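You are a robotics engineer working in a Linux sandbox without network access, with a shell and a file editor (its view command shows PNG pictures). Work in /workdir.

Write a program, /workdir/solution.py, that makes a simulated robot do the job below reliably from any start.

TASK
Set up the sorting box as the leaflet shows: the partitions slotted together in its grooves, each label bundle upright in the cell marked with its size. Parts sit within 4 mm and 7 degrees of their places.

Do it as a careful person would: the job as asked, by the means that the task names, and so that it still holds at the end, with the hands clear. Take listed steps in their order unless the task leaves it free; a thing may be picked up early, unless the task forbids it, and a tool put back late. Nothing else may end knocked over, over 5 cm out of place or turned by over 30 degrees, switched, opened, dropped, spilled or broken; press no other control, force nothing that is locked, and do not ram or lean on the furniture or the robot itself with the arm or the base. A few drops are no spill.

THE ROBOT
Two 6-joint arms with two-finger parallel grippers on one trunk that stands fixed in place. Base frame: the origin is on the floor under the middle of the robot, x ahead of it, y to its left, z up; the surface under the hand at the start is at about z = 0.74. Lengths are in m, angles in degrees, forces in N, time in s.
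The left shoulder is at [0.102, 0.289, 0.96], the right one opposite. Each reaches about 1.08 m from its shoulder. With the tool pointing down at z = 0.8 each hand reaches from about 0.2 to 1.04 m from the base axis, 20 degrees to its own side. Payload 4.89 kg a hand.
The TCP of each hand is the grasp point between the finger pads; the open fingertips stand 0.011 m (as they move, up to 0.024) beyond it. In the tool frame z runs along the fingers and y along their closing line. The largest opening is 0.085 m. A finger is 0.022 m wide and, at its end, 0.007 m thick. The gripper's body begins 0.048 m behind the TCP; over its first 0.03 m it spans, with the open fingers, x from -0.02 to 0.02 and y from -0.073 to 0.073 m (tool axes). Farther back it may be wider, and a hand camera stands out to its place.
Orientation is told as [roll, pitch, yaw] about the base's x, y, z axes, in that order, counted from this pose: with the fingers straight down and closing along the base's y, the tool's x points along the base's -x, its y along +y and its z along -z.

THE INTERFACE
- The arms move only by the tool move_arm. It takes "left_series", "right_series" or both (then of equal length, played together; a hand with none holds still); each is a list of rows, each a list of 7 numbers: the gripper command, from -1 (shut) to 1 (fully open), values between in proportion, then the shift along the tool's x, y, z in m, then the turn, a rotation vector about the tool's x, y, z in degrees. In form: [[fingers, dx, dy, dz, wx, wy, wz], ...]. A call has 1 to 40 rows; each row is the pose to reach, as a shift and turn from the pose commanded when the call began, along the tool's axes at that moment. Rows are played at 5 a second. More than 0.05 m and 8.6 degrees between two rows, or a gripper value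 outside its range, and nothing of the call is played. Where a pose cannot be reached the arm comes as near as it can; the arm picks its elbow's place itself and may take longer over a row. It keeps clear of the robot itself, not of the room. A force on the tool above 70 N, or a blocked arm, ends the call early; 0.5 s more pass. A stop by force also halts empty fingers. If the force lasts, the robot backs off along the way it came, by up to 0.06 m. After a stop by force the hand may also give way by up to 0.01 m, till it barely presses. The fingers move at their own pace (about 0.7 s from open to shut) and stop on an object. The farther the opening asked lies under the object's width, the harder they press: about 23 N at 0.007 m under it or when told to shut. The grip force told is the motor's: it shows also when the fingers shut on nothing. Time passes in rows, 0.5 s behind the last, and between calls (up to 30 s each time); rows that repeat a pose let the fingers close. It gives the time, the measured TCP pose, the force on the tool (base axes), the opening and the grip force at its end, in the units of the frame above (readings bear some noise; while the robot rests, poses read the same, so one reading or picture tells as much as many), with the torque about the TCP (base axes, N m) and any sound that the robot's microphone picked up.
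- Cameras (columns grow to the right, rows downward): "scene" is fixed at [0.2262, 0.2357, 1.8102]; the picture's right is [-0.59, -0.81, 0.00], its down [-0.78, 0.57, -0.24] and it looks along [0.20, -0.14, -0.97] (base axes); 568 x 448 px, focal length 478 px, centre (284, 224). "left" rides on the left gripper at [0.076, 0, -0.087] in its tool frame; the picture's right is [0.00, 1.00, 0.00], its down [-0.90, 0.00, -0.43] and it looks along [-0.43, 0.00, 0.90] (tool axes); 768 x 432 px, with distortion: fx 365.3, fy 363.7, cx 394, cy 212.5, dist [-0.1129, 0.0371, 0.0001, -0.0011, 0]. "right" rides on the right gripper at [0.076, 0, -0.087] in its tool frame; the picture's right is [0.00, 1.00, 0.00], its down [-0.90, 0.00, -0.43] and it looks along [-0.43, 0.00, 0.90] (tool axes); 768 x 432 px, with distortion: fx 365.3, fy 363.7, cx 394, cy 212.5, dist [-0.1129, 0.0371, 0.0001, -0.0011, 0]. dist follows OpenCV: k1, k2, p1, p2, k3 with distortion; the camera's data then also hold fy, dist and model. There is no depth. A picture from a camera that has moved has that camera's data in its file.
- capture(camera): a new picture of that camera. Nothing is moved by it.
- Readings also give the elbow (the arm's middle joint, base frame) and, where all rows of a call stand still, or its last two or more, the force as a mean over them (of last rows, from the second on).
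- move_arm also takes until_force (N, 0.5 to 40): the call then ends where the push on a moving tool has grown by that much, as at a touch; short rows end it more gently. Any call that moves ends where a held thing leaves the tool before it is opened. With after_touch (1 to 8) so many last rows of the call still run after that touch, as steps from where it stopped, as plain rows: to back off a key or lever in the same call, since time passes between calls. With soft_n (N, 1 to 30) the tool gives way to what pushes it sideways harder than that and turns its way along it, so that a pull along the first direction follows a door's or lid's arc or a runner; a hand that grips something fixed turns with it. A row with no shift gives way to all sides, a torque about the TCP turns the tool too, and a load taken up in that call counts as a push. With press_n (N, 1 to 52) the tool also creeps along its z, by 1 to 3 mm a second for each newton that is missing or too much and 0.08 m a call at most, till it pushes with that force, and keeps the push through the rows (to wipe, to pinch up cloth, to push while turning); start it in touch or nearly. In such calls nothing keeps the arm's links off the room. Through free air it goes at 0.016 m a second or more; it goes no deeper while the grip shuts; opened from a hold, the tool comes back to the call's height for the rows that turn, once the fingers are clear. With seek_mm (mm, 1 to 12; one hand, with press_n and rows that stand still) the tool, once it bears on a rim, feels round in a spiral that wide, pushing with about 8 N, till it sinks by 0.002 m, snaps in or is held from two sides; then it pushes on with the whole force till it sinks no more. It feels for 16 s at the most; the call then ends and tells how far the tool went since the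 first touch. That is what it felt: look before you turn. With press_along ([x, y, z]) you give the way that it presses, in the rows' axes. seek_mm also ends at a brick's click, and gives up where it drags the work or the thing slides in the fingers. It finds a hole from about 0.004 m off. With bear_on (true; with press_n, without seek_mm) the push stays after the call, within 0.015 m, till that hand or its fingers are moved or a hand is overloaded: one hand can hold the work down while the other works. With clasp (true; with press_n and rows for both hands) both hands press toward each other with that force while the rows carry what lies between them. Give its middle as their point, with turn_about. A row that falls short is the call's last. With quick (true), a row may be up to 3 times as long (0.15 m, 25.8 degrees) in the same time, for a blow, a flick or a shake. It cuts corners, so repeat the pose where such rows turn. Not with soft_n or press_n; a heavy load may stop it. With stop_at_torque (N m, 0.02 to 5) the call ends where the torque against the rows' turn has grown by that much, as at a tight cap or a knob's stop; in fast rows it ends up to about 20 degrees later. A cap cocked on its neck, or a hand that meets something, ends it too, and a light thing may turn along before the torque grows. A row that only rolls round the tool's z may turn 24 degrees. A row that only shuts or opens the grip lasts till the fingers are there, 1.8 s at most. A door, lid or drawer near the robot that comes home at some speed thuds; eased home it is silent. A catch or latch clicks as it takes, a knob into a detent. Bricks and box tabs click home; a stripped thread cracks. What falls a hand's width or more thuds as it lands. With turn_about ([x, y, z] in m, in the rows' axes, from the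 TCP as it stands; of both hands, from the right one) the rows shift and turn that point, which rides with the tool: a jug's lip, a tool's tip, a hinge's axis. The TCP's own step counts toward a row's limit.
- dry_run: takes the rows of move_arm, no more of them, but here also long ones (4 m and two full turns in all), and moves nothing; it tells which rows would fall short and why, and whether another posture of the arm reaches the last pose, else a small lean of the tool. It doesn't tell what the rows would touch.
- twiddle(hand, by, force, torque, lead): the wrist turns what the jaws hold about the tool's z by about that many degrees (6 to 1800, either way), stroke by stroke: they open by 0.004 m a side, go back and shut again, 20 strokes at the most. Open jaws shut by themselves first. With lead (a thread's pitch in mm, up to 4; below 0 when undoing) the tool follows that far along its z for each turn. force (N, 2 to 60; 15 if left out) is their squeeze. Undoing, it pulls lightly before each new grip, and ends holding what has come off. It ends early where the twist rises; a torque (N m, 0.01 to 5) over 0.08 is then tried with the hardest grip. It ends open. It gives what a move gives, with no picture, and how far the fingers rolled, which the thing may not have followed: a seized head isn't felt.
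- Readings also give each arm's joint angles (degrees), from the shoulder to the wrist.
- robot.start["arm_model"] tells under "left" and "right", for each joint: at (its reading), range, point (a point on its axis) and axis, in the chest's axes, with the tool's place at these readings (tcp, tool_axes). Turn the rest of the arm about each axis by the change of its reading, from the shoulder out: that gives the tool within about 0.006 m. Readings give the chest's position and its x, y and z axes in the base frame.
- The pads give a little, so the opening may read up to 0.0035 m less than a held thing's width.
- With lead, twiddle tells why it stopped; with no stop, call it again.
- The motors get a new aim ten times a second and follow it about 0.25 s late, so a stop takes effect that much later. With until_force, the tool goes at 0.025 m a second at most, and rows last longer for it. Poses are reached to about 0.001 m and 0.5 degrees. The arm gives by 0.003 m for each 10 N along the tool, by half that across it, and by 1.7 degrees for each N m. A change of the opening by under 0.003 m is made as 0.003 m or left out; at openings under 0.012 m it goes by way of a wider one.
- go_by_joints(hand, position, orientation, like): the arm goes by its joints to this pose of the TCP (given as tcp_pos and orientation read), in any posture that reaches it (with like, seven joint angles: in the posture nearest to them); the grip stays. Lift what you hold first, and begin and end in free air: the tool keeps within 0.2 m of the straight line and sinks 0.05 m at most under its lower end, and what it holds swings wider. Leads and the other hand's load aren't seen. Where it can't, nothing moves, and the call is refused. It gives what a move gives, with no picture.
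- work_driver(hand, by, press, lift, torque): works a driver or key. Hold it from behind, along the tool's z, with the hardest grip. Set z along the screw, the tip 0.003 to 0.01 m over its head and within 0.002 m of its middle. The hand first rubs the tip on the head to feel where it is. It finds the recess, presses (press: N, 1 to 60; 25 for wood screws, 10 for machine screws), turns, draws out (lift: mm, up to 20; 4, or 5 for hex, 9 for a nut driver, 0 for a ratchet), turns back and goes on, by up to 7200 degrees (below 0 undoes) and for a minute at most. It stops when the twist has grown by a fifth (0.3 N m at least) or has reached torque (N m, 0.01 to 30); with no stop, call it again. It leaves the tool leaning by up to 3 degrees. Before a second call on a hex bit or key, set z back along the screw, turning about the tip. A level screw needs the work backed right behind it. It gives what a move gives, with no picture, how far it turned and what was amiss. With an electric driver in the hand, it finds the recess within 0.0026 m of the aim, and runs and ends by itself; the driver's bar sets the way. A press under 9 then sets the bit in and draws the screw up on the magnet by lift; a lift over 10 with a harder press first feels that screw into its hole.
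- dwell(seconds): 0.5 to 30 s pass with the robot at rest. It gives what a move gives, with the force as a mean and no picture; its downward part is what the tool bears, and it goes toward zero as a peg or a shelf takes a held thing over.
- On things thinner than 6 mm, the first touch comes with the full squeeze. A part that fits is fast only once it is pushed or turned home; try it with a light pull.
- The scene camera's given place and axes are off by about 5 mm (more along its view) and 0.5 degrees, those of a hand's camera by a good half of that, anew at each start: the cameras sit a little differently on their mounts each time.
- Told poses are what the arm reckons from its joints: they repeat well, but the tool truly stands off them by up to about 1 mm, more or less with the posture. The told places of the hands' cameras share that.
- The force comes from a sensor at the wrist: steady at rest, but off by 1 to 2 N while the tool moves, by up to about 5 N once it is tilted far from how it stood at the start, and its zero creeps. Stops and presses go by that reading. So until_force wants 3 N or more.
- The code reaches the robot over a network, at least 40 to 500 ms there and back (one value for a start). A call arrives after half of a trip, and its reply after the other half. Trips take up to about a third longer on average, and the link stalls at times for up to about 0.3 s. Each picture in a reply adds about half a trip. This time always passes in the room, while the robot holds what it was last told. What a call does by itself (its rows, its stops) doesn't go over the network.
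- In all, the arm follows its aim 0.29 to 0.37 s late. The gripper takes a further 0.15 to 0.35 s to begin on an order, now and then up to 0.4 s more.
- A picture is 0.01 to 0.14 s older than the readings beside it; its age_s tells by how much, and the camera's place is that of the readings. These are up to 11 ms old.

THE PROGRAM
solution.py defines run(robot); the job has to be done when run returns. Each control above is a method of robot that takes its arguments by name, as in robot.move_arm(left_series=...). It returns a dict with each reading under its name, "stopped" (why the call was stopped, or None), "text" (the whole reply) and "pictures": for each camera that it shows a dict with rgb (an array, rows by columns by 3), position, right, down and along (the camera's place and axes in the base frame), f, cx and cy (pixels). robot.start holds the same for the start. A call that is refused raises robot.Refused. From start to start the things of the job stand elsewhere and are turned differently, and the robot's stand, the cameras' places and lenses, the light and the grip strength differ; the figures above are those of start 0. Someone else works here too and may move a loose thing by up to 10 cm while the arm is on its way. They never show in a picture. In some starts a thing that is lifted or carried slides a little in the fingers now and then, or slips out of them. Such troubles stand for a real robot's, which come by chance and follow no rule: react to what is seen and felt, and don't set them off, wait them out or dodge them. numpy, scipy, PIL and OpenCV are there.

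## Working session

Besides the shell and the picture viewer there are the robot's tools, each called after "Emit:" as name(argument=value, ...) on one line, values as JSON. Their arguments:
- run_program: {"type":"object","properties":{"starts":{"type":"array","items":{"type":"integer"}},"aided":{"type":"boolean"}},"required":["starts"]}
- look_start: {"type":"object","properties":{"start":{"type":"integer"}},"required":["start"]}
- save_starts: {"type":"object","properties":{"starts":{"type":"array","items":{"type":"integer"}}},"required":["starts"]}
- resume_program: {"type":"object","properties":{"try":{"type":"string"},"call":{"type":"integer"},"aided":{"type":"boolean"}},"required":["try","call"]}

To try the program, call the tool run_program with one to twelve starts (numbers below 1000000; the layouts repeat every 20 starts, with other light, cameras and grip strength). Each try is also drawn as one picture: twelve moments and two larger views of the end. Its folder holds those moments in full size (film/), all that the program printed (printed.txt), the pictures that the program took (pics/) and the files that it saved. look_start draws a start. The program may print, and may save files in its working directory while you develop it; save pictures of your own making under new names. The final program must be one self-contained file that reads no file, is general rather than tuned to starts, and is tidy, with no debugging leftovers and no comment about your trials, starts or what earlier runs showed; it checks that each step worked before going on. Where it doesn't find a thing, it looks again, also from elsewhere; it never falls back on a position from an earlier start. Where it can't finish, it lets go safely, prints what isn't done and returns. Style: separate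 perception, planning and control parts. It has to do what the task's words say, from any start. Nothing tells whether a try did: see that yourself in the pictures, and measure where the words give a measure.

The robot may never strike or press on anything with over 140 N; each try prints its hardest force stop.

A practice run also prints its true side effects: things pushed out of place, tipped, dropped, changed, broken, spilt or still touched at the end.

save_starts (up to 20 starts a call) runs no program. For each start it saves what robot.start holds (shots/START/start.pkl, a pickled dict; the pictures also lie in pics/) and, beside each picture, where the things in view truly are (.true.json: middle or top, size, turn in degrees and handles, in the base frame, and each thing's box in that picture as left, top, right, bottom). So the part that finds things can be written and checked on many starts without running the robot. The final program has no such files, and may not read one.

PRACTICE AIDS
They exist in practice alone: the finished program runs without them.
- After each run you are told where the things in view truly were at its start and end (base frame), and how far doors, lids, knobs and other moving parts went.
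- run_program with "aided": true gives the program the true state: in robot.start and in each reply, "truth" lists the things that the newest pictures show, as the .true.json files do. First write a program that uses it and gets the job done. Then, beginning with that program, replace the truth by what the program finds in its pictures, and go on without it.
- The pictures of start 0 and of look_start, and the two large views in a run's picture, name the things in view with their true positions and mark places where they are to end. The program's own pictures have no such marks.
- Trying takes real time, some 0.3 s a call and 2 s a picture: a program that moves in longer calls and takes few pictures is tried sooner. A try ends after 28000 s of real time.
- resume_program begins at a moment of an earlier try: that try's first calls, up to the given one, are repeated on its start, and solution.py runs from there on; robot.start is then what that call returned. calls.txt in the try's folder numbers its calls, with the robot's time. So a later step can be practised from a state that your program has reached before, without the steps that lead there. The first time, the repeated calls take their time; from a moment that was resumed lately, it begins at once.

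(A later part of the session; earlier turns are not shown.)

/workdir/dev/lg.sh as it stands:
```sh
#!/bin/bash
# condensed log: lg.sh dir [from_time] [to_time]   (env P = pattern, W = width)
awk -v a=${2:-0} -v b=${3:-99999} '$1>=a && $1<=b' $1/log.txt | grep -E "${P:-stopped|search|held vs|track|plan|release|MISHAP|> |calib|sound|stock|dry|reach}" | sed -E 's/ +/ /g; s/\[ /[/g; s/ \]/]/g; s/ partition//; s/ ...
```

Emit:
run_program(starts=[80,82,83,85,87,88,89,91,93,95,96,97])

```text
start 80: the program ran to its end; ended at 1196 s after 525 calls; force stops 0; side effects: none; picture: runs/020_start80/film.png
truly, at the start (base frame, m): long partition middle [0.505, 0.218, 0.766], turned -90.0 degrees; cross partition middle [0.43, 0.218, 0.77], turned -90.0 degrees; cross partition middle [0.355, 0.218, 0.77], turned -90.0 degrees; label bundle middle [0.554, 0.111, 0.773], turned -98.0 degrees; label bundle middle [0.53, 0.01, 0.773], turned -154.0 degrees; label bundle middle [0.534, -0.173, 0.773], turned -54.0 degrees; label bundle middle [0.322, 0.141, 0.773], turned 175.0 degrees; label bundle middle [0.273, -0.003, 0.77], turned -35.0 degrees; label bundle middle [0.319, -0.153, 0.773], turned 45.0 degrees; sorting box leaflet middle [0.733, 0.048, 0.873], turned -100.0 degrees; red t-shirt middle [0.585, -0.328, 0.767], its own corners (two of the hem, then the upper outer ends) [[0.674, -0.308, 0.746], [0.604, -0.249, 0.759], [0.53, -0.24, 0.755], [0.62, -0.429, 0.745]], the middle of its top edge [0.478, -0.295, 0.758], 24% lying open; folded teal t-shirt middle [0.435, 0.436, 0.77], turned -89.0 degrees; folded teal t-shirt middle [0.441, 0.441, 0.75], turned -91.0 degrees; shirt tray middle [0.47, -0.335, 0.76], turned -90.0 degrees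; sorting box middle [0.43, 0.055, 0.772], turned -90.0 degrees; sorting board middle [0.425, 0.06, 0.749], turned -90.0 degrees
truly, at the end (base frame, m): long partition middle [0.429, 0.055, 0.778], turned -90.0 degrees; cross partition middle [0.429, 0.031, 0.782], turned -180.0 degrees; cross partition middle [0.429, 0.079, 0.782], turned 0.0 degrees; label bundle middle [0.448, 0.104, 0.785], turned -90.0 degrees; label bundle middle [0.449, 0.055, 0.785], turned -90.0 degrees; label bundle middle [0.448, 0.009, 0.785], turned -90.0 degrees; label bundle middle [0.411, 0.104, 0.785], turned -91.0 degrees; label bundle middle [0.411, 0.056, 0.785], turned -88.0 degrees; label bundle middle [0.411, 0.008, 0.785], turned -89.0 degrees
SABOTAGE right cross partition carry 0.46
Trying again: the right cross partition has slipped out of the fingers.
Trying again: the fingers have missed the right cross partition.
SABOTAGE bundle M carry 0.6
Trying again: the bundle M has slipped out of the fingers.
SABOTAGE bundle L entry 0.56
Trying again: the bundle L has slipped out of the fingers.
Trying again: the fingers have missed the bundle XL.
All parts are in their places.
calls 525 pics 156 cpu 181

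start 82: the program ran to its end; ended at 1231 s after 597 calls; force stops 0; side effects: none; picture: runs/020_start82/film.png
truly, at the start (base frame, m): long partition middle [0.605, 0.168, 0.766], turned -90.0 degrees; cross partition middle [0.53, 0.168, 0.77], turned -90.0 degrees; cross partition middle [0.455, 0.168, 0.77], turned -90.0 degrees; label bundle middle [0.702, -0.167, 0.755], turned 106.0 degrees; label bundle middle [0.534, -0.138, 0.773], turned 148.0 degrees; label bundle middle [0.626, -0.053, 0.773], turned 123.0 degrees; label bundle middle [0.39, 0.092, 0.773], turned -171.0 degrees; label bundle middle [0.648, 0.102, 0.773], turned -60.0 degrees; label bundle middle [0.346, -0.233, 0.755], turned -56.0 degrees; sorting box middle [0.53, 0.005, 0.772], turned -90.0 degrees; folded teal t-shirt middle [0.535, 0.386, 0.77], turned -89.0 degrees; sorting board middle [0.525, 0.01, 0.749], turned -90.0 degrees; folded teal t-shirt middle [0.541, 0.391, 0.75], turned -91.0 degrees; sorting box leaflet middle [0.811, 0.074, 0.873], turned -93.0 degrees; red t-shirt middle [0.685, -0.378, 0.767], its own corners (two of the hem, then the upper outer ends) [[0.774, -0.358, 0.746], [0.704, -0.299, 0.759], [0.63, -0.29, 0.755], [0.72, -0.479, 0.745]], the middle of its top edge [0.578, -0.345, 0.758], 24% lying open; shirt tray middle [0.57, -0.385, 0.76], turned -90.0 degrees
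truly, at the end (base frame, m): long partition middle [0.523, 0.003, 0.778], turned -94.0 degrees; cross partition middle [0.524, 0.027, 0.782], turned -4.0 degrees; cross partition middle [0.521, -0.021, 0.782], turned -3.0 degrees; label bundle middle [0.544, 0.05, 0.785], turned -94.0 degrees; label bundle middle [0.541, 0.002, 0.785], turned -95.0 degrees; label bundle middle [0.538, -0.046, 0.785], turned -94.0 degrees; label bundle middle [0.507, 0.054, 0.785], turned -93.0 degrees; label bundle middle [0.504, 0.005, 0.785], turned -92.0 degrees; label bundle middle [0.502, -0.044, 0.785], turned -94.0 degrees
SABOTAGE long partition entry 0.67
Trying again: the long partition has slipped out of the fingers.
SABOTAGE left cross partition carry 0.85
Trying again: the left cross partition has slipped out of the fingers.
SABOTAGE right cross partition carry 0.92
Trying again: the right cross partition has slipped out of the fingers.
Trying again: the fingers have missed the bundle S.
Going on for now: the box is not to be found.
Going on for now: the box is not to be found.
SABOTAGE bundle XL entry 0.62
Trying again: the bundle XL has slipped out of the fingers.
SABOTAGE bundle XXL carry 0.68
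Trying again: the bundle XXL has slipped out of the fingers.
SABOTAGE bundle XXXL carry 0.51
Trying again: the bundle XXXL has slipped out of the fingers.
SABOTAGE box belief bundle S [  5.3 -24.4   0. ]
Trying again: the box is not where it was.
All parts are in their places.
calls 597 pics 148 cpu 157

start 83: the program ran to its end; ended at 859 s after 607 calls; force stops 0; side effects: none; picture: runs/020_start83/film.png
truly, at the start (base frame, m): long partition middle [0.505, 0.068, 0.766], turned -90.0 degrees; cross partition middle [0.43, 0.068, 0.77], turned -90.0 degrees; cross partition middle [0.355, 0.068, 0.77], turned -90.0 degrees; label bundle middle [0.515, -0.047, 0.773], turned 48.0 degrees; label bundle middle [0.247, -0.138, 0.755], turned -126.0 degrees; label bundle middle [0.435, -0.225, 0.773], turned -92.0 degrees; label bundle middle [0.539, -0.179, 0.773], turned 115.0 degrees; label bundle middle [0.458, -0.329, 0.773], turned -176.0 degrees; label bundle middle [0.286, -0.031, 0.773], turned 97.0 degrees; red t-shirt middle [0.586, -0.477, 0.767], its own corners (two of the hem, then the upper outer ends) [[0.675, -0.458, 0.746], [0.604, -0.399, 0.759], [0.53, -0.39, 0.755], [0.621, -0.579, 0.745]], the middle of its top edge [0.478, -0.445, 0.758], 24% lying open; sorting box leaflet middle [0.742, -0.111, 0.873], turned -96.0 degrees; folded teal t-shirt middle [0.435, 0.286, 0.77], turned -89.0 degrees; sorting box middle [0.43, -0.095, 0.772], turned -90.0 degrees; folded teal t-shirt middle [0.441, 0.292, 0.75], turned -91.0 degrees; sorting board middle [0.425, -0.09, 0.749], turned -90.0 degrees; shirt tray middle [0.47, -0.485, 0.76], turned -90.0 degrees
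truly, at the end (base frame, m): long partition middle [0.429, -0.094, 0.778], turned -89.0 degrees; cross partition middle [0.428, -0.101, 0.816], turned -178.0 degrees; cross partition middle [0.429, -0.069, 0.782], turned 1.0 degrees; label bundle middle [0.515, -0.047, 0.773], turned 48.0 degrees; label bundle middle [0.247, -0.138, 0.755], turned -126.0 degrees; label bundle middle [0.435, -0.225, 0.773], turned -92.0 degrees; label bundle middle [0.539, -0.179, 0.773], turned 115.0 degrees; label bundle middle [0.458, -0.329, 0.773], turned -176.0 degrees; label bundle middle [0.286, -0.031, 0.773], turned 97.0 degrees; folded teal t-shirt middle [0.435, 0.286, 0.77], turned -89.0 degrees; folded teal t-shirt middle [0.441, 0.292, 0.75], turned -91.0 degrees
SABOTAGE right cross partition carry 0.29
Trying again: the right cross partition has slipped out of the fingers.
Trying again: the right cross partition does not go in.
Trying again: the right cross partition does not go in.
Trying again: there is no room to put the right cross partition down.
Trying again: the right cross partition does not go in.
Trying again: the right cross partition does not go in.
Trying again: there is no room to put the right cross partition down.
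Trying again: the right cross partition does not go in.
Trying again: the right cross partition does not go in.
Trying again: there is no room to put the right cross partition down.
Giving up: the right cross partition could not be put in.
Not in place: left cross partition, right cross partition, bundle S, bundle M, bundle L, bundle XL, bundle XXL, bundle XXXL
calls 607 pics 173 cpu 168

start 85: the program ran to its end; ended at 907 s after 427 calls; force stops 0; side effects: none; picture: runs/020_start85/film.png
truly, at the start (base frame, m): long partition middle [0.555, 0.268, 0.766], turned -90.0 degrees; cross partition middle [0.48, 0.268, 0.77], turned -90.0 degrees; cross partition middle [0.405, 0.268, 0.77], turned -90.0 degrees; label bundle middle [0.36, 0.041, 0.773], turned 46.0 degrees; label bundle middle [0.598, 0.056, 0.773], turned -151.0 degrees; label bundle middle [0.589, -0.081, 0.773], turned 139.0 degrees; label bundle middle [0.365, 0.254, 0.773], turned 72.0 degrees; label bundle middle [0.433, -0.028, 0.773], turned -171.0 degrees; label bundle middle [0.358, -0.037, 0.773], turned 31.0 degrees; folded teal t-shirt middle [0.485, 0.486, 0.77], turned -89.0 degrees; folded teal t-shirt middle [0.491, 0.491, 0.75], turned -91.0 degrees; sorting box middle [0.48, 0.105, 0.772], turned -90.0 degrees; sorting board middle [0.475, 0.11, 0.749], turned -90.0 degrees; sorting box leaflet middle [0.793, 0.11, 0.873], turned -80.0 degrees; red t-shirt middle [0.635, -0.278, 0.767], its own corners (two of the hem, then the upper outer ends) [[0.724, -0.258, 0.746], [0.654, -0.199, 0.759], [0.58, -0.19, 0.755], [0.67, -0.379, 0.745]], the middle of its top edge [0.528, -0.245, 0.758], 24% lying open; shirt tray middle [0.52, -0.285, 0.76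], turned -90.0 degrees
truly, at the end (base frame, m): long partition middle [0.479, 0.105, 0.778], turned -90.0 degrees; cross partition middle [0.478, 0.129, 0.782], turned 0.0 degrees; cross partition middle [0.479, 0.081, 0.782], turned 0.0 degrees; label bundle middle [0.496, 0.153, 0.785], turned -90.0 degrees; label bundle middle [0.496, 0.106, 0.785], turned -90.0 degrees; label bundle middle [0.496, 0.057, 0.785], turned -90.0 degrees; label bundle middle [0.46, 0.154, 0.785], turned -91.0 degrees; label bundle middle [0.46, 0.106, 0.785], turned -89.0 degrees; label bundle middle [0.461, 0.057, 0.785], turned -89.0 degrees
SABOTAGE long partition entry 0.22
Trying again: the long partition has slipped out of the fingers.
SABOTAGE box belief bundle S [12.7 -7.9  0. ]
Trying again: the box is not where it was.
SABOTAGE bundle L carry 0.79
Trying again: the bundle L has slipped out of the fingers.
All parts are in their places.
calls 427 pics 119 cpu 98

start 87: the program ran to its end; ended at 1490 s after 654 calls; force stops 0; side effects: none; picture: runs/020_start87/film.png
truly, at the start (base frame, m): long partition middle [0.555, 0.218, 0.766], turned -90.0 degrees; cross partition middle [0.48, 0.218, 0.77], turned -90.0 degrees; cross partition middle [0.405, 0.218, 0.77], turned -90.0 degrees; label bundle middle [0.345, -0.043, 0.773], turned -91.0 degrees; label bundle middle [0.572, -0.096, 0.773], turned 111.0 degrees; label bundle middle [0.4, -0.075, 0.773], turned 53.0 degrees; label bundle middle [0.353, 0.179, 0.773], turned -61.0 degrees; label bundle middle [0.366, 0.095, 0.773], turned -133.0 degrees; label bundle middle [0.556, 0.063, 0.773], turned 101.0 degrees; folded teal t-shirt middle [0.485, 0.436, 0.77], turned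 -89.0 degrees; sorting box leaflet middle [0.76, 0.036, 0.873], turned -98.0 degrees; sorting box middle [0.48, 0.055, 0.772], turned -90.0 degrees; folded teal t-shirt middle [0.491, 0.441, 0.75], turned -91.0 degrees; sorting board middle [0.475, 0.06, 0.749], turned -90.0 degrees; red t-shirt middle [0.635, -0.328, 0.767], its own corners (two of the hem, then the upper outer ends) [[0.724, -0.308, 0.746], [0.654, -0.249, 0.759], [0.58, -0.24, 0.755], [0.67, -0.429, 0.745]], the middle of its top edge [0.528, -0.295, 0.758], 24% lying open; shirt tray middle [0.52, -0.335, 0.76], turned -90.0 degrees
truly, at the end (base frame, m): long partition middle [0.481, 0.054, 0.778], turned -90.0 degrees; cross partition middle [0.48, 0.03, 0.782], turned -1.0 degrees; cross partition middle [0.481, 0.078, 0.782], turned -1.0 degrees; label bundle middle [0.499, 0.102, 0.785], turned -91.0 degrees; label bundle middle [0.498, 0.054, 0.785], turned -90.0 degrees; label bundle middle [0.498, 0.006, 0.785], turned -90.0 degrees; label bundle middle [0.462, 0.103, 0.785], turned -90.0 degrees; label bundle middle [0.463, 0.055, 0.785], turned -93.0 degrees; label bundle middle [0.461, 0.005, 0.785], turned -91.0 degrees
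SABOTAGE box belief long partition [ 14.4 -20.5   0. ]
SABOTAGE long partition carry 0.39
Trying again: the long partition has slipped out of the fingers.
Trying again: the box is not where it was.
SABOTAGE left cross partition carry 0.55
Trying again: the left cross partition has slipped out of the fingers.
SABOTAGE right cross partition entry 0.52
Trying again: the right cross partition has slipped out of the fingers.
SABOTAGE bundle M carry 0.64
Trying again: the bundle M has slipped out of the fingers.
Trying again: the bundle XL does not go in.
SABOTAGE bundle XXXL carry 0.95
Trying again: the bundle XXXL has slipped out of the fingers.
All parts are in their places.
calls 654 pics 185 cpu 164

start 88: the program ran to its end; ended at 1178 s after 575 calls; force stops 0; side effects: none; picture: runs/020_start88/film.png
truly, at the start (base frame, m): long partition middle [0.505, 0.118, 0.766], turned -90.0 degrees; cross partition middle [0.43, 0.118, 0.77], turned -90.0 degrees; cross partition middle [0.355, 0.118, 0.77], turned -90.0 degrees; label bundle middle [0.42, -0.2, 0.773], turned 107.0 degrees; label bundle middle [0.558, -0.194, 0.773], turned -83.0 degrees; label bundle middle [0.327, -0.118, 0.773], turned 151.0 degrees; label bundle middle [0.489, -0.258, 0.773], turned 121.0 degrees; label bundle middle [0.321, -0.031, 0.773], turned -156.0 degrees; label bundle middle [0.266, -0.268, 0.769], turned 172.0 degrees; sorting box leaflet middle [0.716, -0.07, 0.873], turned -83.0 degrees; red t-shirt middle [0.586, -0.427, 0.767], its own corners (two of the hem, then the upper outer ends) [[0.675, -0.408, 0.746], [0.604, -0.349, 0.759], [0.53, -0.34, 0.755], [0.621, -0.529, 0.745]], the middle of its top edge [0.478, -0.395, 0.758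], 24% lying open; sorting box middle [0.43, -0.045, 0.772], turned -90.0 degrees; shirt tray middle [0.47, -0.435, 0.76], turned -90.0 degrees; sorting board middle [0.425, -0.04, 0.749], turned -90.0 degrees; yellow t-shirt middle [0.36, -0.427, 0.766], its own corners (two of the hem, then the upper outer ends) [[0.416, -0.382, 0.76], [0.414, -0.414, 0.745], [0.357, -0.399, 0.745], [0.414, -0.531, 0.745]], the middle of its top edge [0.326, -0.443, 0.748], 23% lying open; folded teal t-shirt middle [0.435, 0.336, 0.77], turned -89.0 degrees
truly, at the end (base frame, m): long partition middle [0.429, -0.044, 0.778], turned -89.0 degrees; cross partition middle [0.43, -0.068, 0.782], turned 1.0 degrees; cross partition middle [0.428, -0.02, 0.782], turned 1.0 degrees; label bundle middle [0.446, 0.003, 0.785], turned -89.0 degrees; label bundle middle [0.447, -0.044, 0.785], turned -90.0 degrees; label bundle middle [0.448, -0.093, 0.785], turned -89.0 degrees; label bundle middle [0.41, 0.003, 0.785], turned -90.0 degrees; label bundle middle [0.411, -0.044, 0.785], turned -89.0 degrees; label bundle middle [0.412, -0.092, 0.785], turned -90.0 degrees; folded teal t-shirt middle [0.435, 0.336, 0.77], turned -89.0 degrees; folded teal t-shirt middle [0.441, 0.342, 0.75], turned -91.0 degrees; sorting box middle [0.429, -0.044, 0.772], turned -89.0 degrees; sorting board middle [0.425, -0.04, 0.749], turned -90.0 degrees
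SABOTAGE long partition carry 0.9
Trying again: the long partition has slipped out of the fingers.
SABOTAGE right cross partition entry 0.29
Trying again: the right cross partition has slipped out of the fingers.
SABOTAGE box belief bundle S [-62.   32.4   0. ]
Trying again: the box is not where it was.
Giving up: the long partition is not to be found.
Not in place: long partition
calls 575 pics 169 cpu 224

start 89: the program ran to its end; ended at 1212 s after 463 calls; force stops 0; side effects: none; picture: runs/020_start89/film.png
truly, at the start (base frame, m): long partition middle [0.505, 0.168, 0.766], turned -90.0 degrees; cross partition middle [0.43, 0.168, 0.77], turned -90.0 degrees; cross partition middle [0.355, 0.168, 0.77], turned -90.0 degrees; label bundle middle [0.336, -0.164, 0.773], turned -10.0 degrees; label bundle middle [0.269, -0.036, 0.769], turned 14.0 degrees; label bundle middle [0.51, -0.018, 0.773], turned 95.0 degrees; label bundle middle [0.276, -0.1, 0.771], turned 144.0 degrees; label bundle middle [0.551, 0.056, 0.773], turned 95.0 degrees; label bundle middle [0.414, -0.186, 0.773], turned 148.0 degrees; red t-shirt middle [0.585, -0.378, 0.767], its own corners (two of the hem, then the upper outer ends) [[0.674, -0.358, 0.746], [0.604, -0.299, 0.759], [0.53, -0.29, 0.755], [0.62, -0.479, 0.745]], the middle of its top edge [0.478, -0.345, 0.758], 24% lying open; sorting box leaflet middle [0.708, 0.063, 0.873], turned -95.0 degrees; folded teal t-shirt middle [0.435, 0.386, 0.77], turned -89.0 degrees; shirt tray middle [0.47, -0.385, 0.76], turned -90.0 degrees; folded teal t-shirt middle [0.441, 0.391, 0.75], turned -91.0 degrees; sorting box middle [0.43, 0.005, 0.772], turned -90.0 degrees; sorting board middle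 [0.425, 0.01, 0.749], turned -90.0 degrees
truly, at the end (base frame, m): long partition middle [0.428, 0.004, 0.778], turned -89.0 degrees; cross partition middle [0.429, -0.02, 0.782], turned -180.0 degrees; cross partition middle [0.428, 0.028, 0.782], turned 1.0 degrees; label bundle middle [0.446, 0.052, 0.785], turned -90.0 degrees; label bundle middle [0.448, 0.006, 0.785], turned -89.0 degrees; label bundle middle [0.446, -0.044, 0.785], turned -90.0 degrees; label bundle middle [0.41, 0.052, 0.785], turned -90.0 degrees; label bundle middle [0.411, 0.004, 0.785], turned -88.0 degrees; label bundle middle [0.411, -0.044, 0.785], turned -89.0 degrees
SABOTAGE long partition entry 0.5
Trying again: the long partition has slipped out of the fingers.
SABOTAGE left cross partition carry 0.18
Trying again: the left cross partition has slipped out of the fingers.
SABOTAGE right cross partition carry 0.56
Trying again: the right cross partition has slipped out of the fingers.
Trying again: the right cross partition has slipped out of the fingers.
SABOTAGE bundle M carry 0.88
Trying again: the bundle M has slipped out of the fingers.
SABOTAGE box belief bundle L [3.  7.4 0. ]
Trying again: the box is not where it was.
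All parts are in their places.
calls 463 pics 121 cpu 132

start 91: the program ran to its end; ended at 1332 s after 587 calls; force stops 0; side effects: none; picture: runs/020_start91/film.png
truly, at the start (base frame, m): long partition middle [0.605, 0.118, 0.766], turned -90.0 degrees; cross partition middle [0.53, 0.118, 0.77], turned -90.0 degrees; cross partition middle [0.455, 0.118, 0.77], turned -90.0 degrees; label bundle middle [0.658, -0.038, 0.773], turned 127.0 degrees; label bundle middle [0.485, -0.266, 0.773], turned -173.0 degrees; label bundle middle [0.368, -0.08, 0.77], turned 25.0 degrees; label bundle middle [0.398, -0.218, 0.773], turned 117.0 degrees; label bundle middle [0.438, -0.011, 0.773], turned 52.0 degrees; label bundle middle [0.63, -0.24, 0.773], turned -145.0 degrees; yellow t-shirt middle [0.46, -0.427, 0.766], its own corners (two of the hem, then the upper outer ends) [[0.516, -0.382, 0.76], [0.513, -0.414, 0.745], [0.457, -0.399, 0.745], [0.514, -0.531, 0.745]], the middle of its top edge [0.426, -0.443, 0.748], 23% lying open; shirt tray middle [0.57, -0.435, 0.76], turned -90.0 degrees; red t-shirt middle [0.685, -0.428, 0.767], its own corners (two of the hem, then the upper outer ends) [[0.774, -0.408, 0.746], [0.704, -0.349, 0.759], [0.63, -0.34, 0.755], [0.72, -0.529, 0.745]], the middle of its top edge [0.578, -0.395, 0.758], 24% lying open; folded teal t-shirt middle [0.535, 0.336, 0.77], turned -89.0 degrees; folded teal t-shirt middle [0.541, 0.341, 0.75], turned -91.0 degrees; sorting box middle [0.53, -0.045, 0.772], turned -90.0 degrees; sorting board middle [0.525, -0.04, 0.749], turned -90.0 degrees
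truly, at the end (base frame, m): long partition middle [0.529, -0.045, 0.778], turned 91.0 degrees; cross partition middle [0.529, -0.021, 0.782], turned 1.0 degrees; cross partition middle [0.53, -0.069, 0.782], turned -179.0 degrees; label bundle middle [0.547, 0.003, 0.785], turned -89.0 degrees; label bundle middle [0.547, -0.045, 0.785], turned -89.0 degrees; label bundle middle [0.548, -0.093, 0.785], turned -89.0 degrees; label bundle middle [0.51, 0.003, 0.785], turned -89.0 degrees; label bundle middle [0.511, -0.046, 0.785], turned -89.0 degrees; label bundle middle [0.512, -0.094, 0.785], turned -89.0 degrees
SABOTAGE long partition carry 0.41
Trying again: the long partition has slipped out of the fingers.
SABOTAGE left cross partition carry 0.35
Trying again: the left cross partition has slipped out of the fingers.
SABOTAGE right cross partition carry 0.26
Trying again: the right cross partition has slipped out of the fingers.
Trying again: the right cross partition has slipped out of the fingers.
SABOTAGE box belief bundle S [-47.9  -3.1   0. ]
Trying again: the box is not where it was.
SABOTAGE bundle M carry 0.31
Trying again: the bundle M has slipped out of the fingers.
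Trying again: the bundle XL has slipped out of the fingers.
All parts are in their places.
calls 587 pics 162 cpu 176

start 93: the program ran to its end; ended at 1542 s after 623 calls; force stops 2, the hardest at 103 N; side effects: none; picture: runs/020_start93/film.png
truly, at the start (base frame, m): long partition middle [0.555, 0.168, 0.766], turned -90.0 degrees; cross partition middle [0.48, 0.168, 0.77], turned -90.0 degrees; cross partition middle [0.405, 0.168, 0.77], turned -90.0 degrees; label bundle middle [0.407, -0.222, 0.773], turned -43.0 degrees; label bundle middle [0.587, -0.047, 0.773], turned 31.0 degrees; label bundle middle [0.576, -0.119, 0.773], turned -93.0 degrees; label bundle middle [0.347, -0.115, 0.773], turned -112.0 degrees; label bundle middle [0.497, -0.175, 0.773], turned -50.0 degrees; label bundle middle [0.324, 0.05, 0.77], turned -52.0 degrees; folded teal t-shirt middle [0.485, 0.386, 0.77], turned -89.0 degrees; folded teal t-shirt middle [0.491, 0.391, 0.75], turned -91.0 degrees; sorting box middle [0.48, 0.005, 0.772], turned -90.0 degrees; sorting box leaflet middle [0.741, 0.054, 0.873], turned -89.0 degrees; sorting board middle [0.475, 0.01, 0.749], turned -90.0 degrees; red t-shirt middle [0.635, -0.378, 0.767], its own corners (two of the hem, then the upper outer ends) [[0.724, -0.358, 0.746], [0.654, -0.299, 0.759], [0.58, -0.29, 0.755], [0.67, -0.479, 0.745]], the middle of its top edge [0.528, -0.345, 0.758], 24% lying open; shirt tray middle [0.52, -0.385, 0.76], turned -90.0 degrees
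truly, at the end (base frame, m): long partition middle [0.483, 0.024, 0.778], turned 91.0 degrees; cross partition middle [0.48, 0.168, 0.77], turned -90.0 degrees; cross partition middle [0.449, 0.144, 0.755], turned -83.0 degrees; label bundle middle [0.407, -0.222, 0.773], turned -43.0 degrees; label bundle middle [0.587, -0.047, 0.773], turned 31.0 degrees; label bundle middle [0.576, -0.119, 0.773], turned -93.0 degrees; label bundle middle [0.347, -0.115, 0.773], turned -112.0 degrees; label bundle middle [0.497, -0.175, 0.773], turned -50.0 degrees; label bundle middle [0.324, 0.05, 0.77], turned -52.0 degrees
SABOTAGE long partition carry 0.27
Trying again: the long partition has slipped out of the fingers.
Trying again: the left hand has missed the long partition.
Trying again: the left arm was stopped on its way.
Trying again: the right arm was stopped on its way.
Trying again: the left hand has missed the long partition.
Trying again: the long partition does not sit in the right hand as it should.
SABOTAGE left cross partition carry 0.23
Trying again: the left cross partition has slipped out of the fingers.
Trying again: there is no room to take the left cross partition.
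Trying again: there is no room to take the left cross partition.
Trying again: there is no room to take the left cross partition.
Trying again: there is no room to take the left cross partition.
Trying again: there is no room to take the left cross partition.
Trying again: there is no room to take the left cross partition.
Trying again: there is no room to take the left cross partition.
Trying again: there is no room to take the left cross partition.
Trying again: there is no room to take the left cross partition.
Trying again: there is no room to take the left cross partition.
Trying again: there is no room to take the left cross partition.
Trying again: there is no room to take the left cross partition.
Trying again: there is no room to take the left cross partition.
Trying again: there is no room to take the left cross partition.
Giving up: the left cross partition could not be put in.
Not in place: long partition, left cross partition, right cross partition, bundle S, bundle M, bundle L, bundle XL, bundle XXL, bundle XXXL
calls 623 pics 185 cpu 337

start 95: the program ran to its end; ended at 816 s after 1350 calls; force stops 2, the hardest at 82 N; side effects: none; picture: runs/020_start95/film.png
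truly, at the start (base frame, m): long partition middle [0.505, 0.168, 0.766], turned -90.0 degrees; cross partition middle [0.43, 0.168, 0.77], turned -90.0 degrees; cross partition middle [0.355, 0.168, 0.77], turned -90.0 degrees; label bundle middle [0.554, 0.151, 0.773], turned -117.0 degrees; label bundle middle [0.554, -0.199, 0.773], turned -72.0 degrees; label bundle middle [0.308, -0.006, 0.773], turned -87.0 degrees; label bundle middle [0.392, 0.126, 0.773], turned -178.0 degrees; label bundle middle [0.52, -0.001, 0.773], turned -115.0 degrees; label bundle middle [0.537, -0.064, 0.773], turned 95.0 degrees; sorting box leaflet middle [0.747, -0.012, 0.873], turned -77.0 degrees; sorting box middle [0.43, 0.005, 0.772], turned -90.0 degrees; folded teal t-shirt middle [0.435, 0.386, 0.77], turned -89.0 degrees; red t-shirt middle [0.585, -0.378, 0.767], its own corners (two of the hem, then the upper outer ends) [[0.674, -0.358, 0.746], [0.604, -0.299, 0.759], [0.53, -0.29, 0.755], [0.62, -0.479, 0.745]], the middle of its top edge [0.478, -0.345, 0.758], 24% lying open; folded teal t-shirt middle [0.441, 0.391, 0.75], turned -91.0 degrees; sorting board middle [0.425, 0.01, 0.749], turned -90.0 degrees; shirt tray middle [0.47, -0.385, 0.76], turned -90.0 degrees
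truly, at the end (base frame, m): long partition middle [0.212, -0.773, 0.742], turned 127.0 degrees; cross partition middle [0.43, 0.168, 0.77], turned -90.0 degrees; cross partition middle [0.355, 0.168, 0.77], turned -90.0 degrees; label bundle middle [0.554, 0.151, 0.773], turned -117.0 degrees; label bundle middle [0.554, -0.199, 0.773], turned -72.0 degrees; label bundle middle [0.308, -0.006, 0.773], turned -87.0 degrees; label bundle middle [0.392, 0.126, 0.773], turned -178.0 degrees; label bundle middle [0.52, -0.001, 0.773], turned -115.0 degrees; label bundle middle [0.537, -0.064, 0.773], turned 95.0 degrees
Trying again: the left hand has missed the long partition.
Trying again: the left arm was stopped on its way.
Trying again: the left arm was stopped on its way.
Trying again: there is no room to put the long partition down.
Trying again: there is no room to put the long partition down.
Trying again: there is no room to put the long partition down.
Trying again: there is no room to put the long partition down.
Trying again: there is no room to put the long partition down.
Trying again: there is no room to put the long partition down.
Trying again: there is no room to put the long partition down.
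Trying again: there is no room to put the long partition down.
Trying again: there is no room to put the long partition down.
Trying again: there is no room to put the long partition down.
Trying again: there is no room to put the long partition down.
Trying again: there is no room to put the long partition down.
Trying again: there is no room to put the long partition down.
Giving up: the long partition could not be put in.
Not in place: long partition, left cross partition, right cross partition, bundle S, bundle M, bundle L, bundle XL, bundle XXL, bundle XXXL
calls 1350 pics 101 cpu 149

start 96: the program ran to its end; ended at 877 s after 423 calls; force stops 0; side effects: none; picture: runs/020_start96/film.png
truly, at the start (base frame, m): long partition middle [0.555, 0.218, 0.766], turned -90.0 degrees; cross partition middle [0.48, 0.218, 0.77], turned -90.0 degrees; cross partition middle [0.405, 0.218, 0.77], turned -90.0 degrees; label bundle middle [0.57, 0.061, 0.773], turned 29.0 degrees; label bundle middle [0.368, 0.14, 0.773], turned -114.0 degrees; label bundle middle [0.582, -0.096, 0.773], turned -41.0 degrees; label bundle middle [0.322, -0.176, 0.77], turned 180.0 degrees; label bundle middle [0.443, -0.138, 0.773], turned -83.0 degrees; label bundle middle [0.59, -0.007, 0.773], turned 7.0 degrees; folded teal t-shirt middle [0.485, 0.436, 0.77], turned -89.0 degrees; red t-shirt middle [0.635, -0.328, 0.767], its own corners (two of the hem, then the upper outer ends) [[0.724, -0.308, 0.746], [0.654, -0.249, 0.759], [0.58, -0.24, 0.755], [0.67, -0.429, 0.745]], the middle of its top edge [0.528, -0.295, 0.758], 24% lying open; folded teal t-shirt middle [0.491, 0.441, 0.75], turned -91.0 degrees; sorting box leaflet middle [0.756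, 0.077, 0.873], turned -92.0 degrees; shirt tray middle [0.52, -0.335, 0.76], turned -90.0 degrees; sorting box middle [0.48, 0.055, 0.772], turned -90.0 degrees; yellow t-shirt middle [0.41, -0.327, 0.766], its own corners (two of the hem, then the upper outer ends) [[0.466, -0.282, 0.76], [0.463, -0.314, 0.745], [0.407, -0.299, 0.745], [0.464, -0.431, 0.745]], the middle of its top edge [0.376, -0.343, 0.748], 23% lying open
truly, at the end (base frame, m): long partition middle [0.478, 0.055, 0.778], turned -90.0 degrees; cross partition middle [0.478, 0.031, 0.782], turned 0.0 degrees; cross partition middle [0.478, 0.078, 0.782], turned 0.0 degrees; label bundle middle [0.496, 0.103, 0.785], turned -90.0 degrees; label bundle middle [0.496, 0.054, 0.785], turned -90.0 degrees; label bundle middle [0.495, 0.006, 0.785], turned -91.0 degrees; label bundle middle [0.461, 0.102, 0.785], turned -94.0 degrees; label bundle middle [0.46, 0.055, 0.785], turned -90.0 degrees; label bundle middle [0.46, 0.006, 0.785], turned -91.0 degrees
SABOTAGE box belief long partition [ 9.6 11.5  0. ]
SABOTAGE long partition entry 0.73
Trying again: the long partition has slipped out of the fingers.
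SABOTAGE right cross partition carry 0.11
Trying again: the right cross partition has slipped out of the fingers.
Trying again: the bundle M has slipped out of the fingers.
Trying again: the fingers have missed the bundle XL.
SABOTAGE bundle XL carry 0.84
Trying again: the bundle XL has slipped out of the fingers.
All parts are in their places.
calls 423 pics 117 cpu 96

start 97: the program ran to its end; ended at 865 s after 411 calls; force stops 0; side effects: none; picture: runs/020_start97/film.png
truly, at the start (base frame, m): long partition middle [0.555, 0.168, 0.766], turned -90.0 degrees; cross partition middle [0.48, 0.168, 0.77], turned -90.0 degrees; cross partition middle [0.405, 0.168, 0.77], turned -90.0 degrees; label bundle middle [0.484, -0.204, 0.773], turned -19.0 degrees; label bundle middle [0.424, -0.206, 0.773], turned -110.0 degrees; label bundle middle [0.593, 0.029, 0.773], turned 59.0 degrees; label bundle middle [0.353, 0.069, 0.773], turned 148.0 degrees; label bundle middle [0.298, -0.188, 0.755], turned 117.0 degrees; label bundle middle [0.449, -0.144, 0.773], turned 31.0 degrees; red t-shirt middle [0.636, -0.377, 0.767], its own corners (two of the hem, then the upper outer ends) [[0.725, -0.358, 0.746], [0.654, -0.299, 0.759], [0.58, -0.29, 0.755], [0.671, -0.479, 0.745]], the middle of its top edge [0.528, -0.345, 0.758], 24% lying open; folded teal t-shirt middle [0.485, 0.386, 0.77], turned -89.0 degrees; folded teal t-shirt middle [0.491, 0.392, 0.75], turned -91.0 degrees; shirt tray middle [0.52, -0.385, 0.76], turned -90.0 degrees; sorting box leaflet middle [0.771, 0.013, 0.873], turned -102.0 degrees; yellow t-shirt middle [0.41, -0.377, 0.766], its own corners (two of the hem, then the upper outer ends) [[0.466,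 -0.332, 0.76], [0.464, -0.364, 0.745], [0.407, -0.349, 0.745], [0.464, -0.481, 0.745]], the middle of its top edge [0.376, -0.393, 0.748], 23% lying open; sorting box middle [0.48, 0.005, 0.772], turned -90.0 degrees
truly, at the end (base frame, m): long partition middle [0.48, 0.005, 0.778], turned -90.0 degrees; cross partition middle [0.48, -0.019, 0.782], turned 0.0 degrees; cross partition middle [0.48, 0.029, 0.782], turned 0.0 degrees; label bundle middle [0.5, 0.052, 0.785], turned -90.0 degrees; label bundle middle [0.499, 0.004, 0.785], turned -90.0 degrees; label bundle middle [0.499, -0.044, 0.785], turned -90.0 degrees; label bundle middle [0.463, 0.053, 0.785], turned -90.0 degrees; label bundle middle [0.461, 0.005, 0.785], turned -90.0 degrees; label bundle middle [0.463, -0.044, 0.785], turned -90.0 degrees
SABOTAGE box belief long partition [-14.   20.7   0. ]
SABOTAGE left cross partition entry 0.51
Trying again: the left cross partition has slipped out of the fingers.
SABOTAGE bundle XL carry 0.38
Trying again: the bundle XL has slipped out of the fingers.
SABOTAGE bundle XXL carry 0.24
Trying again: the bundle XXL has slipped out of the fingers.
All parts are in their places.
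calls 411 pics 109 cpu 80
```

```bash
cd /workdir; P="." W=230 dev/lg.sh runs/020_start95 55 215 | grep -v -E "capture|dry" | head -90
```

```text
 59.4 #21 l rows 21 at [430.9 -6.1 897.7] off [-0. -0.1 0.3] [-0. -0. -0.2] op 85.0 F [0.4 0. 0.6] j7 -39 
 60.9 #22 l rows 4 at [430.9 5.1 888.5] off [0.3 -0.1 0.5] [0. 0. 0.1] op 85.0 F [0.6 -0.1 0.3] j7 -56 
 66.0 #24 r rows 21 at [480.7 -329.7 997.9] off [-0.3 -0.8 0.5] [-0. 0.1 -0.] op 85.0 F [-0.1 -1. 0.] j7 -98 
 68.5 #25 r rows 9 at [556.8 -173.2 930.9] off [0.2 -0.2 0.4] [0.1 -0.1 0.] op 85.0 F [-0.2 -1.4 0.2] j7 -131 
 68.5 follow box q1.09 [-0.1 -0.1 0.] [-0. -0. 0.]
 68.5 calibrate True fix [-3.5 -2.1 1.8] [0.5 0.1 0.] box [430.9 4.9 749.] [0. -0. -90.] (np.float64(0.8880733944954129), 545)
 68.5 > install long
 68.5 > look_at long
 73.7 #27 r rows 21 at [326.7 -643.7 1132.9] off [-0.1 -0.3 -0.1] [-0.2 -0.4 0.] op 85.0 F [0.4 0.2 0.3] j7 -48 
 76.2 #28 r rows 9 at [250.1 -800.2 1199.9] off [-0.2 -0. 0.1] [0. -0. -0.1] op 85.0 F [0.3 0.4 0.5] j7 -22 
 79.6 #30 l rows 13 at [508.4 167.8 889.2] off [0.4 0.2 -0.2] [0.1 -0.1 -0.1] op 85.0 F [0.3 -0.1 -0.2] j7 4 
 83.0 #32 l rows 13 at [508.4 167.7 889.2] off [0.2 -0.3 -0.2] [0.2 -0.1 0.2] op 85.0 F [0.4 0.3 -0.4] j7 -76 
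 83.0 follow long q0.72 [1.5 0.7 1.4] [-1.1 -1.5 0.]
 83.0 track long False seated False [162.3 -79.3 -29.6] [-5.7 1.2 -0.1] dbg2
 83.0 > look_round long
 86.5 #35 l rows 11 at [508.4 167.5 889.] off [-0.3 -0.1 0.] [0. -0. -0.] op 85.0 F [1. 0.2 0.2] j7 -141 
 91.5 #37 l rows 21 at [508.3 167.5 889.2] off [0.4 -0. -0.2] [-0.2 -0.1 -0.4] op 85.0 F [0.8 0.1 0.4] j7 15 
 94.4 #38 l rows 11 at [508.3 167.5 889.2] off [0.1 0.4 -0.2] [0.1 -0.1 -0.] op 85.0 F [0.7 -0.2 0.2] j7 84 
 97.8 #40 l rows 13 at [508.2 167.6 889.2] off [0.5 -0. -0.2] [0.1 -0. -0.1] op 85.0 F [0.5 0. 0.] j7 4 
 101.1 #42 l rows 13 at [508.2 167.5 889.2] off [-0. -0.5 -0.2] [0.2 -0. -0.2] op 85.0 F [0.5 0. -0.4] j7 -76 
 101.1 follow box q0.80 [0.2 -0.3 0.] [-0. 0. -0.]
 101.1 search_fallen long q0.87 [506. 167.6 782.5] [127. -127.2 -0.5] dbg3
 101.1 follow long q0.80 [-3.1 3.7 9.2] [6. 7.3 0.6]
 101.1 plan left long None
 118.1 #44 l rows 21 at [249.7 799.9 1200.2] off [0.2 0.2 -0.2] [0.1 -0.2 0.1] op 85.0 F [1. -0.3 0.5] j7 -22 
 118.1 plan right long ('grasp', '[41.4 0. 12.4] [0. -0. 0.]', 3, 23, 'cost 1.4', False)
 118.1 > pick right long
 126.9 #46 r rows 21 at [443.2 -44. 966.1] off [0.1 -1.2 0.7] [0.2 -0.3 0.2] op 23.2 F [0. -0.4 0.2] j7 -22 
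 129.8 #47 r rows 11 at [507.2 208.6 832.5] off [0.5 -0.8 0.9] [-0.2 0.2 0.1] op 23.2 F [0.4 -0.2 0.6] j7 -45 
 132.2 #48 r rows 4 feel at [507.5 208.6 829.1] off [0.5 -1.1 0.7] [-0.1 0.2 0.1] op 23.2 F [0.1 -0.3 0.6] j7 -45 
 135.0 #49 r rows 11 feel at [506.7 209.4 794.2] off [-0.3 -0.6 0.6] [-0.1 0.2 0.1] op 23.2 F [0.4 -0.5 0.8] j7 -45 
 137.3 #50 r rows 5 at [506.1 209. 794.2] off [0.1 0.1 0.5] [0. -0.2 0.1] op 2.7 F [-1.2 -0.2 0.9] j7 -45 
 139.4 #51 r rows 7 at [506.4 208.9 814.3] off [0.2 -0.2 0.4] [0.1 -0.2 0.1] op 2.7 F [-0.1 0.1 -0.4] j7 -45 
 141.9 #52 r rows 9 at [505.9 208.8 941.8] off [0.3 0.3 0.7] [-0.1 0.1 0.1] op 2.7 F [0.1 -0.2 0.2] j7 -45 
 141.9 > hand_over
 145.6 #53 r rows 15 at [450.8 -24.5 1038.6] off [2.8 -0.9 4.9] [-0.1 1.8 -0.2] op 2.7 F [-0.5 -0.7 0.5] j7 -32 right hand out of reach, approached as far as the arm can: row 13 (row 13: the arm can't take that pose from this post
 146.9 #54 r rows 3 at [449.9 -29.2 1042.1] off [-0.7 -0. 0.2] [-0. 1.8 -0.2] op 2.7 F [-0.8 0. 0.3] j7 -39 
 152.0 #55 l rows 21 at [450.1 125.5 996.1] off [0. -0.2 0.7] [-0.1 0.1 -0.] op 85.0 F [3.8 -2.1 3.3] j7 -108 
 153.1 #56 l rows 2 at [450.6 126. 995.8] off [-0.4 0.2 0.2] [0. 0. -0.] op 85.0 F [3.5 -2.2 3.9] j7 -108 
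 156.2 #58 l rows 14 at [449.9 125.4 996.1] off [-0.2 -0.2 0.8] [0. 1.9 -4.1] op 85.0 F [4.3 -2.5 3.5] j7 -175 left hand out of reach, approached as far as the arm can: row 12 (row 12: joint 6 at its end (1 is at the shoulder); sh
 156.2 follow long q1.04 [-0.2 -1.4 -0.9] [-0.3 -0.7 0.3]
 158.1 #60 l rows 4 at [451.1 60.2 997.5] off [1.6 -0. 0.2] [-0.1 1.5 -3.8] op 23.2 F [3.6 -2.6 3.] j7 -164 
 158.1 MISHAP the left hand has missed the long
 158.1 > recover
 160.2 > survey
 161.2 #63 r rows 21 at [449.4 -32.5 1041.8] off [-24.3 449.6 341.5] [-55.5 -42.5 -93.2] op 2.7 F [-1. -0.4 0.] j7 -44 right hand out of reach, approached as far as the arm can: row 1 (row 1: the arm can't take that pose from this
 163.2 #64 l rows 21 at [458.5 56.6 1137.] off [44.2 24.8 -5.1] [27.9 -65.2 68.5] op 85.0 F [4.3 -2.3 3.6] j7 -147 left hand out of reach, approached as far as the arm can: row 5 (row 5: the arm can't take that pose from this post
 163.2 search box q0.00 None
 168.4 #66 l rows 21 at [453.2 181.2 1139.6] off [-0.1 -0.2 -0.6] [-0.2 0. -0.1] op 85.0 F [0.7 -0.5 0.7] j7 -7 
 170.1 #67 l rows 5 at [452.6 200.1 1139.7] off [-0.2 0.1 -0.8] [-0.3 0.2 -0.1] op 85.0 F [0.3 0.1 0.2] j7 9 
 170.1 search box q1.05 [430.8 4. 748.4] [-0. 0.1 -90.1]
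 170.1 follow box q1.04 [-0.3 0. -0.] [0. 0. 0.]
 173.2 #69 l rows 11 at [464.1 -44.2 1054.] off [14.1 81.6 -33.1] [-0.6 0. -0.1] op 83.6 F [2.8 6.4 5.5] j7 29 STOP9 force on the tool passed its limit 
 173.2 MISHAP the left arm was stopped on its way
 173.2 > recover
 175.3 > survey
 176.3 #72 r rows 21 at [452. -50.3 1035.4] off [-19.2 438.1 340.4] [-56.7 -42.6 -91.1] op 2.7 F [-0.4 -5.2 -7.3] j7 -50 right hand out of reach, approached as far as the arm can: row 1 (row 1: the arm can't take that pose from th
 178.4 #73 l rows 7 at [501.4 -2. 1137.2] off [-0.1 -2. 2.] [-0.5 -0.1 -0.1] op 85.0 F [0.3 0.3 -0.2] j7 25 
 179.8 #74 l rows 3 at [502.4 -0.1 1139.4] off [-0.1 -0.1 -0.5] [-0.5 -0.1 -0.1] op 85.0 F [0.1 -0.2 -0.3] j7 24 
 179.8 search box q0.97 [431. 4.4 750.] [0.1 0.2 -90.1]
 179.8 follow box q0.97 [-0. -0. -0.] [0. -0. 0.]
 182.8 #76 l rows 7 at [471.4 -121.7 1041.] off [2.2 3.8 -24.3] [-0.1 -0.4 0.3] op 84.0 F [16.2 16.6 55.4] j7 33 
 183.8 #78 l rows 6 at [466.4 -120.3 1041.9] off [-109.4 -74.8 -49.9] [2.3 22.1 0.1] op 85.0 F [1.2 1.2 5.5] j7 34 STOP2 force on the tool passed its limit 
 183.8 MISHAP the left arm was stopped on its way
 183.8 > recover
 185.9 > survey
 191.3 #81 r rows 21 at [307.5 -579.6 1151.2] off [2. 4.5 -1.8] [0.3 -0.2 -0.2] op 2.7 F [0.7 -0.7 -0.3] j7 124 
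 194.2 #82 r rows 11 at [249.1 -796.1 1205.3] off [3.8 1.2 -5.3] [0. -0.5 0.] op 2.7 F [0.4 0.1 0.3] j7 158 
 195.4 #83 r rows 3 at [250. -800.4 1200.1] off [-0.3 -0.2 -0.1] [-0.1 -0.5 -0.] op 2.7 F [0.2 0.3 0.5] j7 158 
 197.9 #84 l rows 9 at [503.2 -2.8 1140.5] off [-0.4 -2.8 -1.8] [-1.4 0. -0.5] op 85.0 F [0.2 0.5 0.3] j7 25 
 199.2 #85 l rows 3 at [502.4 0. 1139.6] off [-0. 0. -0.6] [-1.4 0. -0.5] op 85.0 F [0.4 0.1 -0.4] j7 25 
 199.2 search box q1.07 [431.5 4.5 749.1] [0.4 -0.2 -90.1]
 199.2 follow box q1.06 [0. -0.3 0.] [0. -0. 0.]
 202.2 #87 l rows 7 at [462.4 -123.5 1016.8] off [0.3 2.1 1.5] [-1.1 0. -0.3] op 85.0 F [0.2 0.6 0.] j7 34 
 203.5 #88 l rows 3 at [463.7 -125.4 1017.7] off [-0.5 0.2 0.2] [-1.1 0. -0.3] op 85.0 F [0. 0.6 0.2] j7 34 
 205.5 #90 l rows 6 at [357.7 -45.2 992.5] off [-0.5 0.4 -0.5] [-0.7 -0.2 -0.1] op 85.0 F [0.6 0.6 0.4] j7 44 
 208.1 #92 l rows 9 at [463.6 134.4 1020.1] off [0.6 -0. -2.] [-0.5 0. -0.1] op 85.0 F [0.3 0.5 -0.2] j7 15 
 209.4 #93 l rows 3 at [463.7 134.3 1018.] off [-0.4 -0.1 -0.1] [-0.5 0. -0.1] op 85.0 F [0.6 0.5 0.] j7 15 
 213.6 #95 l rows 17 at [431.4 128.9 991.9] off [0.5 0.2 0.1] [0.1 0.6 -0.] op 85.0 F [0.7 0.5 0.] j7 -68 
```

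View /workdir/runs/020_start95/dbg_003_fallen.jpg

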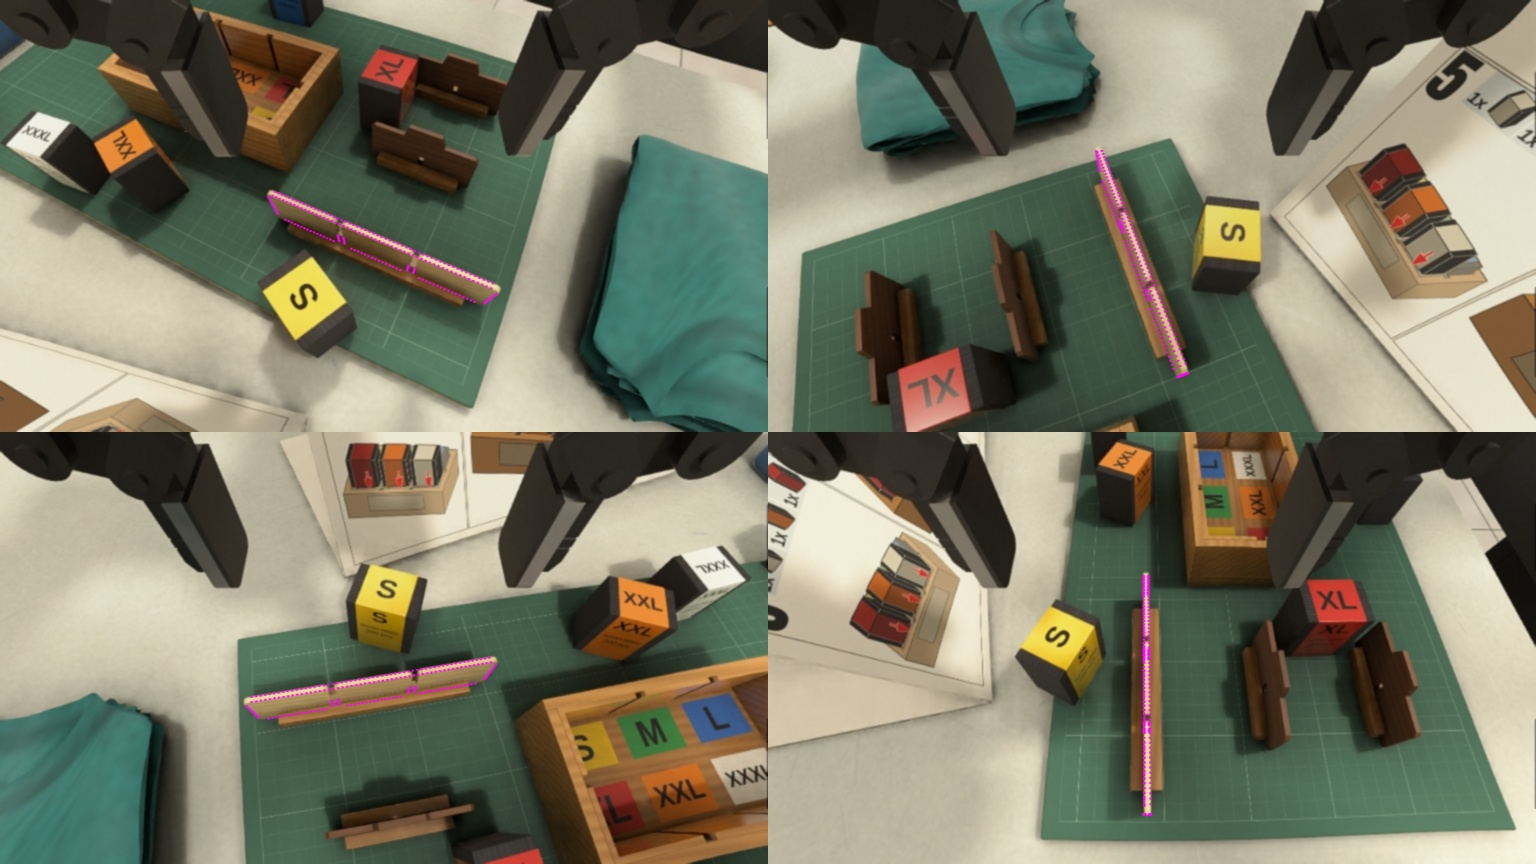

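```bash
cd /workdir; P="long|calib" W=230 dev/lg.sh runs/020_start95 0 68; grep -E "#(53|58|63|64) " runs/020_start95/log.txt | cut -c1-400; head -70 runs/020_start95/calls.txt | tail -18 | cut -c1-600
```

```text
 32.5 calibrate True fix [-0.2 -1.6 2.] [-0.2 0.1 0.1] box [431. 4.8 749.] [0. -0. -90.] (np.float64(0.9709241952232607), 5778)
 32.5 search long q0.69 [506.2 167.9 749.3] [-0.2 -0.1 90.]
 32.5 search long q0.89 [510.4 167.1 731.4] [-5.4 -3.5 89.7]
 145.6      #53 r rows 15 at [ 450.8  -24.5 1038.6] off [ 2.8 -0.9  4.9] [-0.1  1.8 -0.2] op 2.7 F [-0.5 -0.7  0.5] j7 -32  right hand out of reach, approached as far as the arm can: row 13 (row 13: the arm can't take that pose from this posture; short by 0.006 m
 156.2      #58 l rows 14 at [449.9 125.4 996.1] off [-0.2 -0.2  0.8] [ 0.   1.9 -4.1] op 85.0 F [ 4.3 -2.5  3.5] j7 -175  left hand out of reach, approached as far as the arm can: row 12 (row 12: joint 6 at its end (1 is at the shoulder); short by 0.0 m and 5.
 161.2      #63 r rows 21 at [ 449.4  -32.5 1041.8] off [-24.3 449.6 341.5] [-55.5 -42.5 -93.2] op 2.7 F [-1.  -0.4  0. ] j7 -44  right hand out of reach, approached as far as the arm can: row 1 (row 1: the arm can't take that pose from this posture; short by 0.024 m a
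 163.2      #64 l rows 21 at [ 458.5   56.6 1137. ] off [44.2 24.8 -5.1] [ 27.9 -65.2  68.5] op 85.0 F [ 4.3 -2.3  3.6] j7 -147  left hand out of reach, approached as far as the arm can: row 5 (row 5: the arm can't take that pose from this posture; short by 0.003 m a
53 145.6 s move_arm
54 146.9 s move_arm
55 152.0 s move_arm
56 153.1 s move_arm
57 153.1 s capture
58 156.2 s move_arm
59 156.3 s capture
60 158.1 s move_arm
61 159.2 s dwell
62 160.2 s dwell
63 161.2 s move_arm
64 163.2 s move_arm
65 163.3 s capture
66 168.4 s move_arm
67 170.1 s move_arm
68 170.2 s capture
69 173.2 s move_arm
70 174.2 s dwell
```

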